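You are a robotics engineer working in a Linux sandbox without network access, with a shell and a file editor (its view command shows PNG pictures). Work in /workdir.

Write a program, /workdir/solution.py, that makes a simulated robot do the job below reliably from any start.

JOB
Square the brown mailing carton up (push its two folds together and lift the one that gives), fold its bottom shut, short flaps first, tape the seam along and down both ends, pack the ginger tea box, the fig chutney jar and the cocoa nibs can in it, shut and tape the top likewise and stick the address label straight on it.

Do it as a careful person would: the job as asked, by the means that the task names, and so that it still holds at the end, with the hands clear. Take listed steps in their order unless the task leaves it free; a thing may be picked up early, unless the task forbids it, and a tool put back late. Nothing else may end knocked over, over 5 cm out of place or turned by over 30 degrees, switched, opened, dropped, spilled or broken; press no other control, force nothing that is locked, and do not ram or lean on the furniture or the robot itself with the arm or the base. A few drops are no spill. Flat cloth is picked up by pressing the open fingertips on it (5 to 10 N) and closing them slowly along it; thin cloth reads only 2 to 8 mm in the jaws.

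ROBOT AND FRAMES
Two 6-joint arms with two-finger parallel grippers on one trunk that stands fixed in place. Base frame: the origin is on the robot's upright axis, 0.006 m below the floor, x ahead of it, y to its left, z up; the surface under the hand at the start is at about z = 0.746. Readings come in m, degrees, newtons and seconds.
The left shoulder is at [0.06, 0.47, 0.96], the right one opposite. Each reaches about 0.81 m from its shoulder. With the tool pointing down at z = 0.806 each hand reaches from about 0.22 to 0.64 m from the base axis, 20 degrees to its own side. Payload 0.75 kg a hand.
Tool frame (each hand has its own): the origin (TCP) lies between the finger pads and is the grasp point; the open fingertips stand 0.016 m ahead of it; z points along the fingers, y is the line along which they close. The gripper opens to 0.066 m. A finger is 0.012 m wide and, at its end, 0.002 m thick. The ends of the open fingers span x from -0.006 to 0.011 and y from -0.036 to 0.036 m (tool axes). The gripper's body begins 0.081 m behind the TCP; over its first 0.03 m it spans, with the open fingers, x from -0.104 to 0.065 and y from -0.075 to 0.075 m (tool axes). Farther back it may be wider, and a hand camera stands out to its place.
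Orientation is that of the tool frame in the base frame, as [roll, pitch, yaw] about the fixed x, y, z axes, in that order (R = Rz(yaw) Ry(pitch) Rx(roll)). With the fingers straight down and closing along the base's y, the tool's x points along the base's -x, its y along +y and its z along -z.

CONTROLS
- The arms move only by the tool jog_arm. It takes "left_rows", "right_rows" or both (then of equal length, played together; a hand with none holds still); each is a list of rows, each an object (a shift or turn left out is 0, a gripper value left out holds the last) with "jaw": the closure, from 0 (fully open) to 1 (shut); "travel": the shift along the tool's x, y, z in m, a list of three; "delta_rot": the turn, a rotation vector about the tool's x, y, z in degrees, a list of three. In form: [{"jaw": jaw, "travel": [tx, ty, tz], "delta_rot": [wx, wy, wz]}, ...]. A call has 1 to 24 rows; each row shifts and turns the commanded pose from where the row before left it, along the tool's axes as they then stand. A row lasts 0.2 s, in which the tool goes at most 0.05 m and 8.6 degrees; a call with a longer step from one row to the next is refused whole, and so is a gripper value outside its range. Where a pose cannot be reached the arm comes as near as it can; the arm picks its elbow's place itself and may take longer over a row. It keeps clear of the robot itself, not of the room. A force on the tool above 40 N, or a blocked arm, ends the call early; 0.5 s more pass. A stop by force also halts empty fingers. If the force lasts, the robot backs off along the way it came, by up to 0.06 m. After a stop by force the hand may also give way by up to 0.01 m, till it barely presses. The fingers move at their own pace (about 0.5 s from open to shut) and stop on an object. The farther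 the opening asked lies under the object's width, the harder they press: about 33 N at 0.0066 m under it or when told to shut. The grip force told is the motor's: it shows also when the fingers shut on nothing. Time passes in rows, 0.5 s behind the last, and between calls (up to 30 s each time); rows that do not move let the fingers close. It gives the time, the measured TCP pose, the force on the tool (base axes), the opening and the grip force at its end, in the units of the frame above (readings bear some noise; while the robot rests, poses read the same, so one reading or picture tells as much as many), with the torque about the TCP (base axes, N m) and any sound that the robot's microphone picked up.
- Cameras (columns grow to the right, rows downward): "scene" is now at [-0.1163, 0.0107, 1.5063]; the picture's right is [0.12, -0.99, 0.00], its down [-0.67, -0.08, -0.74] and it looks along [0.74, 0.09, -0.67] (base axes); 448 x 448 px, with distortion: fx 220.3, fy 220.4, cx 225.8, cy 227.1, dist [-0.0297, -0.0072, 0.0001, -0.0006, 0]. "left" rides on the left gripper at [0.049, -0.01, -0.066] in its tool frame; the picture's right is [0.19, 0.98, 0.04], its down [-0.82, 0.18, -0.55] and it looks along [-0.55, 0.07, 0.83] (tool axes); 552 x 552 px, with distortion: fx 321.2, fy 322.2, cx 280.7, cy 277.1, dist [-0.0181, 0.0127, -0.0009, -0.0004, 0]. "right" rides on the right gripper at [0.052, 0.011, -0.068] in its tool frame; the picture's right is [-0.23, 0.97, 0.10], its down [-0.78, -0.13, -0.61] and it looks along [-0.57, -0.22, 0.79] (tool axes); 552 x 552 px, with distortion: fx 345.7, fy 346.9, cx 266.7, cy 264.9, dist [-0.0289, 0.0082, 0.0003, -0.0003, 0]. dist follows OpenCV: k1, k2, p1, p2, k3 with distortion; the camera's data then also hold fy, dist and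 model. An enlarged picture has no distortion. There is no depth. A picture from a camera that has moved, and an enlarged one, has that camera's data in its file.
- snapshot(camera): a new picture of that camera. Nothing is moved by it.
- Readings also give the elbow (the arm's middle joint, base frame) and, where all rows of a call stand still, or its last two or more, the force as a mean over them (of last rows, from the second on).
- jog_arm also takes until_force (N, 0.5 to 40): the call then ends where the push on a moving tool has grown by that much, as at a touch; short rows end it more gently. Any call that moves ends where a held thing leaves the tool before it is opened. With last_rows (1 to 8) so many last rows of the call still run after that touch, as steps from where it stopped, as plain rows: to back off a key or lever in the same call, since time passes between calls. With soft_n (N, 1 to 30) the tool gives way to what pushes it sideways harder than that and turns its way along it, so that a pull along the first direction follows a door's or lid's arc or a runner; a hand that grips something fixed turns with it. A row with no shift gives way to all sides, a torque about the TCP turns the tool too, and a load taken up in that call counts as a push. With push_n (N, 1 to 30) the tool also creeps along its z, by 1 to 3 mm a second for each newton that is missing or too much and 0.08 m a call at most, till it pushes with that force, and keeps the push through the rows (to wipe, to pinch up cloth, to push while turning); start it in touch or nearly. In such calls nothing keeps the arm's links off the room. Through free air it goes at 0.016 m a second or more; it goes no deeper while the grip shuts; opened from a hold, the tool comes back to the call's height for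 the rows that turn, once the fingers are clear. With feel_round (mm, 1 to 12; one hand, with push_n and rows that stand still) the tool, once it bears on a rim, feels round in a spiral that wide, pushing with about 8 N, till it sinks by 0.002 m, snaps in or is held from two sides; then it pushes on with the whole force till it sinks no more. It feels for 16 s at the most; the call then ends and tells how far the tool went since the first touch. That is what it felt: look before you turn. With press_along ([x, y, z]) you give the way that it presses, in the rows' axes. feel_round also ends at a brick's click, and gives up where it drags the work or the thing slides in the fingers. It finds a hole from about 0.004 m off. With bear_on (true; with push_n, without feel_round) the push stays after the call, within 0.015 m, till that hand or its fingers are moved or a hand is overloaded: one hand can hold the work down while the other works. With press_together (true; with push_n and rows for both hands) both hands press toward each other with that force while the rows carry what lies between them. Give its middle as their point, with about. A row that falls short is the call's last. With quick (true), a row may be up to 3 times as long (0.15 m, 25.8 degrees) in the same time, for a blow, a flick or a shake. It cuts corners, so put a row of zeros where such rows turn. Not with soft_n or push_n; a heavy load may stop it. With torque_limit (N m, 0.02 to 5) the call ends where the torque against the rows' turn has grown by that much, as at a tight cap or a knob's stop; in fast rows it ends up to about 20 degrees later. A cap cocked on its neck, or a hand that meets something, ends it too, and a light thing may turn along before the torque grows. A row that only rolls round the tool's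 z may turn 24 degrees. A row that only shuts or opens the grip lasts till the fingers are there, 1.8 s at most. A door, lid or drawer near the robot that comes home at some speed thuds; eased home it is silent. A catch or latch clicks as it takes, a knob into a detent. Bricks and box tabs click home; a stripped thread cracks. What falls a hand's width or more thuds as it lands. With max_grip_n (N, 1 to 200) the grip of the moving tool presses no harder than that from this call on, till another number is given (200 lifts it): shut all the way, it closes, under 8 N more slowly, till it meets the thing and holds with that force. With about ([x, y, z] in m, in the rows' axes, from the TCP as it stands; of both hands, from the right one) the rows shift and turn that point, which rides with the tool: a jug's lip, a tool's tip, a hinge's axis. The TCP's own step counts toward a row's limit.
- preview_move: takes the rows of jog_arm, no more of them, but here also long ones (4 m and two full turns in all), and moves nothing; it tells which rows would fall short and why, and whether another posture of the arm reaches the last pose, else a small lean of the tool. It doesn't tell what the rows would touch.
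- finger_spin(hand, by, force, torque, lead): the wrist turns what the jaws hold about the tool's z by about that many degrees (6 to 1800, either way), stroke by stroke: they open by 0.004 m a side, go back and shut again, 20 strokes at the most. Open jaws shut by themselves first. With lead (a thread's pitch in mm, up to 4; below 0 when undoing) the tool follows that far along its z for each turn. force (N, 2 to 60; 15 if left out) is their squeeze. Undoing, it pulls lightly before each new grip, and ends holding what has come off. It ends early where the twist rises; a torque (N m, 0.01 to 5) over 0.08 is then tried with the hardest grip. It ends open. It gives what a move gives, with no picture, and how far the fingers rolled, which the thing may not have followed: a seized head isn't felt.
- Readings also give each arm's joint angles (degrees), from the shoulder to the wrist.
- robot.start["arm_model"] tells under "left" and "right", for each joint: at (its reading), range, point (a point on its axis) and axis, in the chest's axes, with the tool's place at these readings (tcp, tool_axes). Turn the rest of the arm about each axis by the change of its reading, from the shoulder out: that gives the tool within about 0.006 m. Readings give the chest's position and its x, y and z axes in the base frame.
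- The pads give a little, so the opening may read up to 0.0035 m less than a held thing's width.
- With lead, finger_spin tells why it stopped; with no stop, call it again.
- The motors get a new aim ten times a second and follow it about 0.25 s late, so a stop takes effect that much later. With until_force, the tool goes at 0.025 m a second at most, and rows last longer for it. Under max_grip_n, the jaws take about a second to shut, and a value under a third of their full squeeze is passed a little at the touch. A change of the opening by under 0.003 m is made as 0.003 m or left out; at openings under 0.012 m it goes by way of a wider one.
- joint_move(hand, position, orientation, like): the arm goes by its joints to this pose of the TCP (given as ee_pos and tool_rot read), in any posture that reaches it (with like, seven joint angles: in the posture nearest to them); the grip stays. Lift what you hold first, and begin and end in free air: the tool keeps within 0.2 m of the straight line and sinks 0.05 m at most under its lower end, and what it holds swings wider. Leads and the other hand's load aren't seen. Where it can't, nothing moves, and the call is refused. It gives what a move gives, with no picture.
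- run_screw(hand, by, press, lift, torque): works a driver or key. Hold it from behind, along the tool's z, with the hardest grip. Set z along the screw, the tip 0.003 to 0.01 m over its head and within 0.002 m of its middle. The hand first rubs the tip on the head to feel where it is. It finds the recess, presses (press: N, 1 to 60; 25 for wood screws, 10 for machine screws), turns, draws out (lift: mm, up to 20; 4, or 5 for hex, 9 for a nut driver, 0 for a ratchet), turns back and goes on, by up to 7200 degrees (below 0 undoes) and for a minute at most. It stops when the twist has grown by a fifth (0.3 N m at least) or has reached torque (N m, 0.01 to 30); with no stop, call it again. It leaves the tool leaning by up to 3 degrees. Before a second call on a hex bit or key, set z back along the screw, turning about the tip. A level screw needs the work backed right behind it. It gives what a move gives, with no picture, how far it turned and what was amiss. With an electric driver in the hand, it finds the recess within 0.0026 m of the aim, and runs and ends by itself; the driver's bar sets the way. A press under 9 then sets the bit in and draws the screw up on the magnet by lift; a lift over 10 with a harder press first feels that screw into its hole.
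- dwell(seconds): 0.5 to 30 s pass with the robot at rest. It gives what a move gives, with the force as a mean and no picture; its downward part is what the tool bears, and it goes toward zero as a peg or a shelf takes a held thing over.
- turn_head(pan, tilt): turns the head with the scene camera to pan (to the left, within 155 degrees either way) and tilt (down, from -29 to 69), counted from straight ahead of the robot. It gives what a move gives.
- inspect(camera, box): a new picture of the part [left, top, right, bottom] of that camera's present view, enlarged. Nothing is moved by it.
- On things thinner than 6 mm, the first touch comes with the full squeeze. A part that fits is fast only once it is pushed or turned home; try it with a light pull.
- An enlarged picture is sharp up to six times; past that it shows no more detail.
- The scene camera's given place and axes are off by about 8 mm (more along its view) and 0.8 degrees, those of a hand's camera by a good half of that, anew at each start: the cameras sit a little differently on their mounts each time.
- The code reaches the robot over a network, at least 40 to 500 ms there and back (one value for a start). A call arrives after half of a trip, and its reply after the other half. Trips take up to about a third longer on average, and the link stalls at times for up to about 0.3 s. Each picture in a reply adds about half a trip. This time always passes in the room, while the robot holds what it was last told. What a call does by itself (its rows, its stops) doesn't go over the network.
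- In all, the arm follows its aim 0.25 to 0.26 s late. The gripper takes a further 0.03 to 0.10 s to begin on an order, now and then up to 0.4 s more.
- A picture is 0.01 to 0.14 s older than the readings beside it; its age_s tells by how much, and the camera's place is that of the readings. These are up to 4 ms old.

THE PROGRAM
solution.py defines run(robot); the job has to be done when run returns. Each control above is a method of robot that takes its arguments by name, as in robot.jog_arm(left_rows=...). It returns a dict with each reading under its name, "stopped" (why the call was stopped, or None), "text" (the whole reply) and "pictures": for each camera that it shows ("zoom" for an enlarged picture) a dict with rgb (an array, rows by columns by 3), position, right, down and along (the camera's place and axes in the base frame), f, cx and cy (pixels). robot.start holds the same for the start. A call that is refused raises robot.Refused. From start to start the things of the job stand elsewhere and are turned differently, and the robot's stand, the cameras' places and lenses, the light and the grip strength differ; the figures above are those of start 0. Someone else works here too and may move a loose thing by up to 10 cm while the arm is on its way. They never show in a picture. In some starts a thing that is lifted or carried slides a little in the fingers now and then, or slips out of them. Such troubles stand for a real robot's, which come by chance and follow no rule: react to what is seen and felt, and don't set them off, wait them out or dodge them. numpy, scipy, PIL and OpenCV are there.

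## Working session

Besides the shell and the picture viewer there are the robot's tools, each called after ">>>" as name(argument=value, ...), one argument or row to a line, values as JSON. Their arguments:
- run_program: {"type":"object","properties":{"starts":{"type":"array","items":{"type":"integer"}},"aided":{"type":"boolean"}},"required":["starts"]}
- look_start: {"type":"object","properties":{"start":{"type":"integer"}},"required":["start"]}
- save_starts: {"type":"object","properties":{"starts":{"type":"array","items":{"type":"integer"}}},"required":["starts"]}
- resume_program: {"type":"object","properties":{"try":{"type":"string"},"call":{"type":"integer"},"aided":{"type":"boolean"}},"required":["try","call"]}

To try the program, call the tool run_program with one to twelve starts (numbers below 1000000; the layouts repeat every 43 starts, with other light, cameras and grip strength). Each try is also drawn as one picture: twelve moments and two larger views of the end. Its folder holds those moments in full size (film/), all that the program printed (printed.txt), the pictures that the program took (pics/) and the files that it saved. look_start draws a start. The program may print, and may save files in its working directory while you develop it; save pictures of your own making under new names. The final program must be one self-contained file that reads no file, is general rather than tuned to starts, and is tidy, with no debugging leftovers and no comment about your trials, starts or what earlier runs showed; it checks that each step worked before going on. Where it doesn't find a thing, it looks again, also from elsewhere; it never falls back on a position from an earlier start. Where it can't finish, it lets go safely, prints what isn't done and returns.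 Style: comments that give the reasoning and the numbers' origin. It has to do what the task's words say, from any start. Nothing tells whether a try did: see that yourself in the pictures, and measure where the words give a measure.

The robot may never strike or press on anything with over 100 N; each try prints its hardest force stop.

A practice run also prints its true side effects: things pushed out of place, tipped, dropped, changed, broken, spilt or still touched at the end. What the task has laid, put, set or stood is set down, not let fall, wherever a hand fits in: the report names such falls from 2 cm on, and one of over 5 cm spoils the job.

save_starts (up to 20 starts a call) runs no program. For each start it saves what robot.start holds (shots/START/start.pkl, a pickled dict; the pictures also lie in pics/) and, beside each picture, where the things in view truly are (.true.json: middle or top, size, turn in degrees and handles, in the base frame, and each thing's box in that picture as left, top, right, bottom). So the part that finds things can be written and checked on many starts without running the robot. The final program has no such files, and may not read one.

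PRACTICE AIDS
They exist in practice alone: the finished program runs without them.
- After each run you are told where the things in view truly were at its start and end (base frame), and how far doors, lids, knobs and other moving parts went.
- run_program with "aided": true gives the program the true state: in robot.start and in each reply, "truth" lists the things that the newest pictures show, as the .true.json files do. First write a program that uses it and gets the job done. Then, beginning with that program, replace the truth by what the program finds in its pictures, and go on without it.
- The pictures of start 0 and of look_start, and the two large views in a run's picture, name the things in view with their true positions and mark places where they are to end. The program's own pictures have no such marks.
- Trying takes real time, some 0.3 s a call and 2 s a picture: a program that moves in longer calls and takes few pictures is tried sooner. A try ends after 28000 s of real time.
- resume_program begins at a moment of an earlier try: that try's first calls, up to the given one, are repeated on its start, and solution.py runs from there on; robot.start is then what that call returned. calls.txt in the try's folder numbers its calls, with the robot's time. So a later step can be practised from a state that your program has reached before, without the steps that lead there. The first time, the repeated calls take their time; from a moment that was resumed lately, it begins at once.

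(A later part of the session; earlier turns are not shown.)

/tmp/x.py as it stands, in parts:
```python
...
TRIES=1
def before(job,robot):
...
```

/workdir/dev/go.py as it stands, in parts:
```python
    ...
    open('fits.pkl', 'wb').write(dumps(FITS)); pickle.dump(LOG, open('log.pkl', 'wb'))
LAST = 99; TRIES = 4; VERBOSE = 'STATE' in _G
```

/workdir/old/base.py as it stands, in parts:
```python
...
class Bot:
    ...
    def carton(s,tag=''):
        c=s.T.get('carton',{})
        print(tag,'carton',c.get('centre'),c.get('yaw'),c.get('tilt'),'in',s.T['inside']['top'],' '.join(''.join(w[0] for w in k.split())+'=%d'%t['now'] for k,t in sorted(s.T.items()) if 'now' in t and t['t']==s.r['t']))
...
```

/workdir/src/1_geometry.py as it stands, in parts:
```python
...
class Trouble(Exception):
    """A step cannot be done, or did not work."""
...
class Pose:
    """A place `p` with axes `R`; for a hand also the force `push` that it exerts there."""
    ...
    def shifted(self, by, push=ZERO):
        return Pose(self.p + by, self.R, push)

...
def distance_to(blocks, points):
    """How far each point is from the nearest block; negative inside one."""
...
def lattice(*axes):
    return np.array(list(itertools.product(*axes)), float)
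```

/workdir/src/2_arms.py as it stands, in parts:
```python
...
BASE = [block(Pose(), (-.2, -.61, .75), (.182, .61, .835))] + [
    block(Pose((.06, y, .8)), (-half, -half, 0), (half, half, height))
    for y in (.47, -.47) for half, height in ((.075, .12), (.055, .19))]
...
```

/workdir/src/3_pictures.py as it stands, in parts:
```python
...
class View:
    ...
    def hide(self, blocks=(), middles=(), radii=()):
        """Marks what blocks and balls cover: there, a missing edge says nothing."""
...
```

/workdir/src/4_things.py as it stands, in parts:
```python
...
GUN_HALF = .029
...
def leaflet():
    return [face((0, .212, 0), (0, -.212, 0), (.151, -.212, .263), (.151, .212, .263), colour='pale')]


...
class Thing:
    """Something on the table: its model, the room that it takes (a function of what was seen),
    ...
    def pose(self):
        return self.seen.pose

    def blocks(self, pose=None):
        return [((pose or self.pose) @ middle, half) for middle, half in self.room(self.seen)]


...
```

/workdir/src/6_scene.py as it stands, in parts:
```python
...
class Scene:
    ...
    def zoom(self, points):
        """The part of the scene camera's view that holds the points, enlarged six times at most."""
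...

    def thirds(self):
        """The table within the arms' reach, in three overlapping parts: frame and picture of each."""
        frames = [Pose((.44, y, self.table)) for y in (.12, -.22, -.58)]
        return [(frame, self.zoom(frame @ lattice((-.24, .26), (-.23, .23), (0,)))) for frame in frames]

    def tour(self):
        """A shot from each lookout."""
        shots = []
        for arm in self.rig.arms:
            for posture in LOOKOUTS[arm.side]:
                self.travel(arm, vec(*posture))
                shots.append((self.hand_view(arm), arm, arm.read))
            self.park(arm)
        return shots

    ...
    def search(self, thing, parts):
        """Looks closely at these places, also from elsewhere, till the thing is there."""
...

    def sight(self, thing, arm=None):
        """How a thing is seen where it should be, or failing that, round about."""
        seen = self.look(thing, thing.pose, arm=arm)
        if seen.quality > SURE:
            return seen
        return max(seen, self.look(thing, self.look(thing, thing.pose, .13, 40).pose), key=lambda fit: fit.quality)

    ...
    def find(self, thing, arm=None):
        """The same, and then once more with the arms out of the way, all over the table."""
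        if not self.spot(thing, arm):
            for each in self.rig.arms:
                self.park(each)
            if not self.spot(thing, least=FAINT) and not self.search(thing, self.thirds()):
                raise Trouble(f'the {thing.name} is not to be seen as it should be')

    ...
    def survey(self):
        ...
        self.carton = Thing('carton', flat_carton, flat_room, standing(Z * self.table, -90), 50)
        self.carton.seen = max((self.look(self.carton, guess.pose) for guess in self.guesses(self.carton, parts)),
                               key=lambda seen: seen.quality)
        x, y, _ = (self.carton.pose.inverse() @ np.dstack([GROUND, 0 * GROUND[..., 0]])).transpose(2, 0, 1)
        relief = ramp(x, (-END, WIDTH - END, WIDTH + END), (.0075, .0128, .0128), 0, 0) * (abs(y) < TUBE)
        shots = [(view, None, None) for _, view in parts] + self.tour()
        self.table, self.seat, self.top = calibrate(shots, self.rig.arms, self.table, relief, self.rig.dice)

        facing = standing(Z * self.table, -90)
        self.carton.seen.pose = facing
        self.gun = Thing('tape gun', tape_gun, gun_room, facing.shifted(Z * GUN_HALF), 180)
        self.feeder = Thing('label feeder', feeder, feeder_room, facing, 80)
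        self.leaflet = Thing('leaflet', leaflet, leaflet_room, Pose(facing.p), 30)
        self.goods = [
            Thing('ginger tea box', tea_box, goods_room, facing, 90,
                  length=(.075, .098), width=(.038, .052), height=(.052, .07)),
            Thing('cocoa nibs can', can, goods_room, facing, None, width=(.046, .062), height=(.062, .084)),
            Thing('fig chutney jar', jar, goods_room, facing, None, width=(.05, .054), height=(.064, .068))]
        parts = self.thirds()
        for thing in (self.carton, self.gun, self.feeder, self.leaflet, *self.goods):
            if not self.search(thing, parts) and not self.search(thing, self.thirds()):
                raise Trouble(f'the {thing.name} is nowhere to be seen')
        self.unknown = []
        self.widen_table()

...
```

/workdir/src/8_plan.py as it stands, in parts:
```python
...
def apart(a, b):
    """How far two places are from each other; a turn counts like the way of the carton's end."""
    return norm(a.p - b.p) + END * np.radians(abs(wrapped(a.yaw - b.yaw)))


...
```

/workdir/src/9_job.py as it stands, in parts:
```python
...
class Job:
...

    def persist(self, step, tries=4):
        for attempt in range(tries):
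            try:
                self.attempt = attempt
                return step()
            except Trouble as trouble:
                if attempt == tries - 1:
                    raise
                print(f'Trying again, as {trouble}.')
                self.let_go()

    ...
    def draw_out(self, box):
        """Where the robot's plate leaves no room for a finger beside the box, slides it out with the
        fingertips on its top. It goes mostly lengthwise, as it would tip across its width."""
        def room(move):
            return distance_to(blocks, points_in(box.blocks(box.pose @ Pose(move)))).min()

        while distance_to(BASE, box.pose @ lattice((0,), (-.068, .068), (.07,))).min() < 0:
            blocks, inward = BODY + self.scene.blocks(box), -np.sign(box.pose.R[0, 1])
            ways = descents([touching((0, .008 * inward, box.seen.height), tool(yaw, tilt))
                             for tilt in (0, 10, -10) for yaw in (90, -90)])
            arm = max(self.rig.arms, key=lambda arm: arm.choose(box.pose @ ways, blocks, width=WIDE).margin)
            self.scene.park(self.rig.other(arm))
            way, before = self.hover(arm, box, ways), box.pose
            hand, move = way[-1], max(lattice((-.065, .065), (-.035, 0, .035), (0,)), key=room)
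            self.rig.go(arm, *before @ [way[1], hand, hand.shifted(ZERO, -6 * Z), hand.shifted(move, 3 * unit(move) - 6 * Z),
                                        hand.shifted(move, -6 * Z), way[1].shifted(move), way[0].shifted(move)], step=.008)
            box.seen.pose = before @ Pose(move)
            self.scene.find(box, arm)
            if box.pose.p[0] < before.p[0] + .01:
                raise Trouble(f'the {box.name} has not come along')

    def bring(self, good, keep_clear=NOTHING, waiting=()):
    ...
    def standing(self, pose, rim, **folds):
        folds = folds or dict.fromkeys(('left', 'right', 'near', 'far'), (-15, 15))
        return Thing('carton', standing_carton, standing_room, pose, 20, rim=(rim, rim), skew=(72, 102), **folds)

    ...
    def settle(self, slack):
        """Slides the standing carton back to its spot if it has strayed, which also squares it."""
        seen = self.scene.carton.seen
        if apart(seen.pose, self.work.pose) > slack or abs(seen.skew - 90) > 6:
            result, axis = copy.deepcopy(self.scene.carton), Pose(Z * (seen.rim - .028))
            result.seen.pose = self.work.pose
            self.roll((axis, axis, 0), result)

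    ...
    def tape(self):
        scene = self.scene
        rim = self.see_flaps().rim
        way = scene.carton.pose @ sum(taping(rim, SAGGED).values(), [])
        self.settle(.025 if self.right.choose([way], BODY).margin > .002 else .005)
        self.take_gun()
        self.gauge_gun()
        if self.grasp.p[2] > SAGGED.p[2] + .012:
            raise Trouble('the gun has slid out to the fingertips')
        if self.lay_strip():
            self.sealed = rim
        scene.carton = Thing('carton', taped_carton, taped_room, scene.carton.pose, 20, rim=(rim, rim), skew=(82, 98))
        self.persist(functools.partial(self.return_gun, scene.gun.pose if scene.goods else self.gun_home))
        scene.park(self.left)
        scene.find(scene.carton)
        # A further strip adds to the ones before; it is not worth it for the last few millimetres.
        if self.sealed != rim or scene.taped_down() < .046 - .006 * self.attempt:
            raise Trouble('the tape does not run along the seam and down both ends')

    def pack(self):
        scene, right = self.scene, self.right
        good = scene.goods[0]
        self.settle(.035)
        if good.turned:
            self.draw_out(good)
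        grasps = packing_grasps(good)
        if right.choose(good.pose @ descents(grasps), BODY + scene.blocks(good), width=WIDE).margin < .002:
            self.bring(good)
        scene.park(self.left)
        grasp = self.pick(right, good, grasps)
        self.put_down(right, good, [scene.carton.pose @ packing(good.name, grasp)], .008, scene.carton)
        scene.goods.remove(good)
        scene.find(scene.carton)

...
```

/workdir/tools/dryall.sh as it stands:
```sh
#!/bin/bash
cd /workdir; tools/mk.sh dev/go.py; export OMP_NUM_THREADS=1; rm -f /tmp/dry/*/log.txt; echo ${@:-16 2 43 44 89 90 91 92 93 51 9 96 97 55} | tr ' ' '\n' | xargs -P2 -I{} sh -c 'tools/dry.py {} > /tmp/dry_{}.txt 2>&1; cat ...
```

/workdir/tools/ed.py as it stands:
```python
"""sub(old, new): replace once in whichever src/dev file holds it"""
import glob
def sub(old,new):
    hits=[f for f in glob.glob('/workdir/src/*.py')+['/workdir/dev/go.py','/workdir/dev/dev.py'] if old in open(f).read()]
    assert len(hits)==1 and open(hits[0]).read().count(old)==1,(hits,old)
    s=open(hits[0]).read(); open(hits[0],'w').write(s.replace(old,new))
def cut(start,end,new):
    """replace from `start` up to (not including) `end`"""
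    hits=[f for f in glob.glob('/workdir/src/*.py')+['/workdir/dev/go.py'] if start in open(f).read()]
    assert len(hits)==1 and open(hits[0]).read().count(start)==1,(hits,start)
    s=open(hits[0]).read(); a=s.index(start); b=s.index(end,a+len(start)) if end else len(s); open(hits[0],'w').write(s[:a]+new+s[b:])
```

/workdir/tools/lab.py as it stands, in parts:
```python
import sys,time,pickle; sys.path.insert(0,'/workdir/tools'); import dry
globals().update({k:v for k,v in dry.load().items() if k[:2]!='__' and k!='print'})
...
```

```bash
cd /workdir; grep -H "TROUBLE.*left the tool" runs/*/log.txt | sed 's/runs.//; s/.log.txt:TROUBLE//; s/_logged_play.*stopped in//; s/: the held.*//' | cut -c1-130; grep -l "ck13\|The end" runs/*/log.txt | wc -l; cat > /tmp/ed5.py <<'E'
import sys; sys.path.insert(0,'/workdir/tools')
from ed import *
sub('''        while distance_to(BASE, box.pose @ lattice((0,), (-.068, .068), (.07,))).min() < 0:
''','''        depth = .002
        for _ in range(6):
            if distance_to(BASE, box.pose @ lattice((0,), (-.068, .068), (.07,))).min() > 0:
                return
''')
sub(".008 * inward, box.seen.height)",".008 * inward, box.seen.height - depth)")
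sub('''            if box.pose.p[0] < before.p[0] + .01:
                raise Trouble(f'the {box.name} has not come along')
''','''            if apart(before, box.pose) < .03:       # it is lower than it looks
                depth += .0025
        raise Trouble(f'the {box.name} does not come away from the robot')
''')
sub('''        self.settle(.035)
        if good.turned:''','''        self.settle(.035)
        scene.find(good)
        if good.turned:''')
sub("def persist(self, step, tries=4)","def persist(self, step, tries=5)")
sub("LAST = 99; TRIES = 4","LAST = 99; TRIES = 5")
sub(".046 - .006 * self.attempt",".046 - .004 * self.attempt")
cut('''    def thirds(self):''','''    def tour(self):''','''    def thirds(self):
        """The table within the arms' reach, in three overlapping parts: frame and picture of each."""
        frames = [Pose((.44, y, self.table)) for y in (.12, -.22, -.58)]
        parts = [(frame, self.zoom(frame @ lattice((-.24, .26), (-.23, .23), (0,)))) for frame in frames]
        if self.leaflet:        # its drawings could be taken for the things
            for _, view in parts:
                view.hide(self.leaflet.blocks())
        return parts

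''')
cut('''        facing = standing(Z * self.table, -90)
''','''        self.unknown = []
''','''        facing = standing(Z * self.table, -90)
        self.leaflet = self.locate(Thing('leaflet', leaflet, leaflet_room, Pose(facing.p), 30), self.thirds())
        self.carton.seen.pose = facing
        self.gun = Thing('tape gun', tape_gun, gun_room, facing.shifted(Z * GUN_HALF), 180)
        self.feeder = Thing('label feeder', feeder, feeder_room, facing, 80)
        self.goods = [
            Thing('ginger tea box', tea_box, goods_room, facing, 90,
                  length=(.075, .098), width=(.038, .052), height=(.052, .07)),
            Thing('cocoa nibs can', can, goods_room, facing, None, width=(.046, .062), height=(.062, .084)),
            Thing('fig chutney jar', jar, goods_room, facing, None, width=(.05, .054), height=(.064, .068))]
        parts = self.thirds()
        for thing in (self.carton, self.gun, self.feeder, *self.goods):
            self.locate(thing, parts)
''')
sub('''    def sight(self, thing, arm=None):''','''    def locate(self, thing, parts):
        """The same, and if need be once more with new pictures."""
        if not self.search(thing, parts) and not self.search(thing, self.thirds()):
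            raise Trouble(f'the {thing.name} is nowhere to be seen')
        return thing

    def sight(self, thing, arm=None):''')
E
python3 /tmp/ed5.py
```

```text
077_start2 n=96 square_up make_room clear bring pick trace  row 4 (right hand)
077_start3 n=107 square_up make_room clear bring pick trace  row 4 (right hand)
077_start4 n=84 square_up make_room clear bring pick trace  row 4 (left hand)
092_start97 n=70 square_up make_room clear take_gun trace  row 10 (right hand)
103_start89 n=89 square_up make_room clear bring pick trace  row 5 (left hand)
103_start97 n=107 square_up make_room clear bring pick trace  row 7 (right hand)
38
```

```bash
cd /workdir; tools/dryall.sh 16 97 9 92; tail -1 solution.py; python3 -m pyflakes solution.py 2>/dev/null | head -5; grep -n "def survey" -A32 src/6_scene.py | tail -18
```

```text
== dry 16: 280 calls, 13 pics, sim 891 s, cpu 13 s
== dry 97: 296 calls, 14 pics, sim 939 s, cpu 13 s
== dry 92: 284 calls, 13 pics, sim 873 s, cpu 12 s
== dry 9: 298 calls, 13 pics, sim 934 s, cpu 14 s
LAST = 99; TRIES = 5; VERBOSE = 'STATE' in _G
177-        facing = standing(Z * self.table, -90)
178-        self.leaflet = self.locate(Thing('leaflet', leaflet, leaflet_room, Pose(facing.p), 30), self.thirds())
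179-        self.carton.seen.pose = facing
180-        self.gun = Thing('tape gun', tape_gun, gun_room, facing.shifted(Z * GUN_HALF), 180)
181-        self.feeder = Thing('label feeder', feeder, feeder_room, facing, 80)
182-        self.goods = [
183-            Thing('ginger tea box', tea_box, goods_room, facing, 90,
184-                  length=(.075, .098), width=(.038, .052), height=(.052, .07)),
185-            Thing('cocoa nibs can', can, goods_room, facing, None, width=(.046, .062), height=(.062, .084)),
186-            Thing('fig chutney jar', jar, goods_room, facing, None, width=(.05, .054), height=(.064, .068))]
187-        parts = self.thirds()
188-        for thing in (self.carton, self.gun, self.feeder, *self.goods):
189-            self.locate(thing, parts)
190-        self.unknown = []
191-        self.widen_table()
192-
193-    def widen_table(self):
194-        """The calibration has seen the table's front part; adds the rest, up to its side edges."""
```

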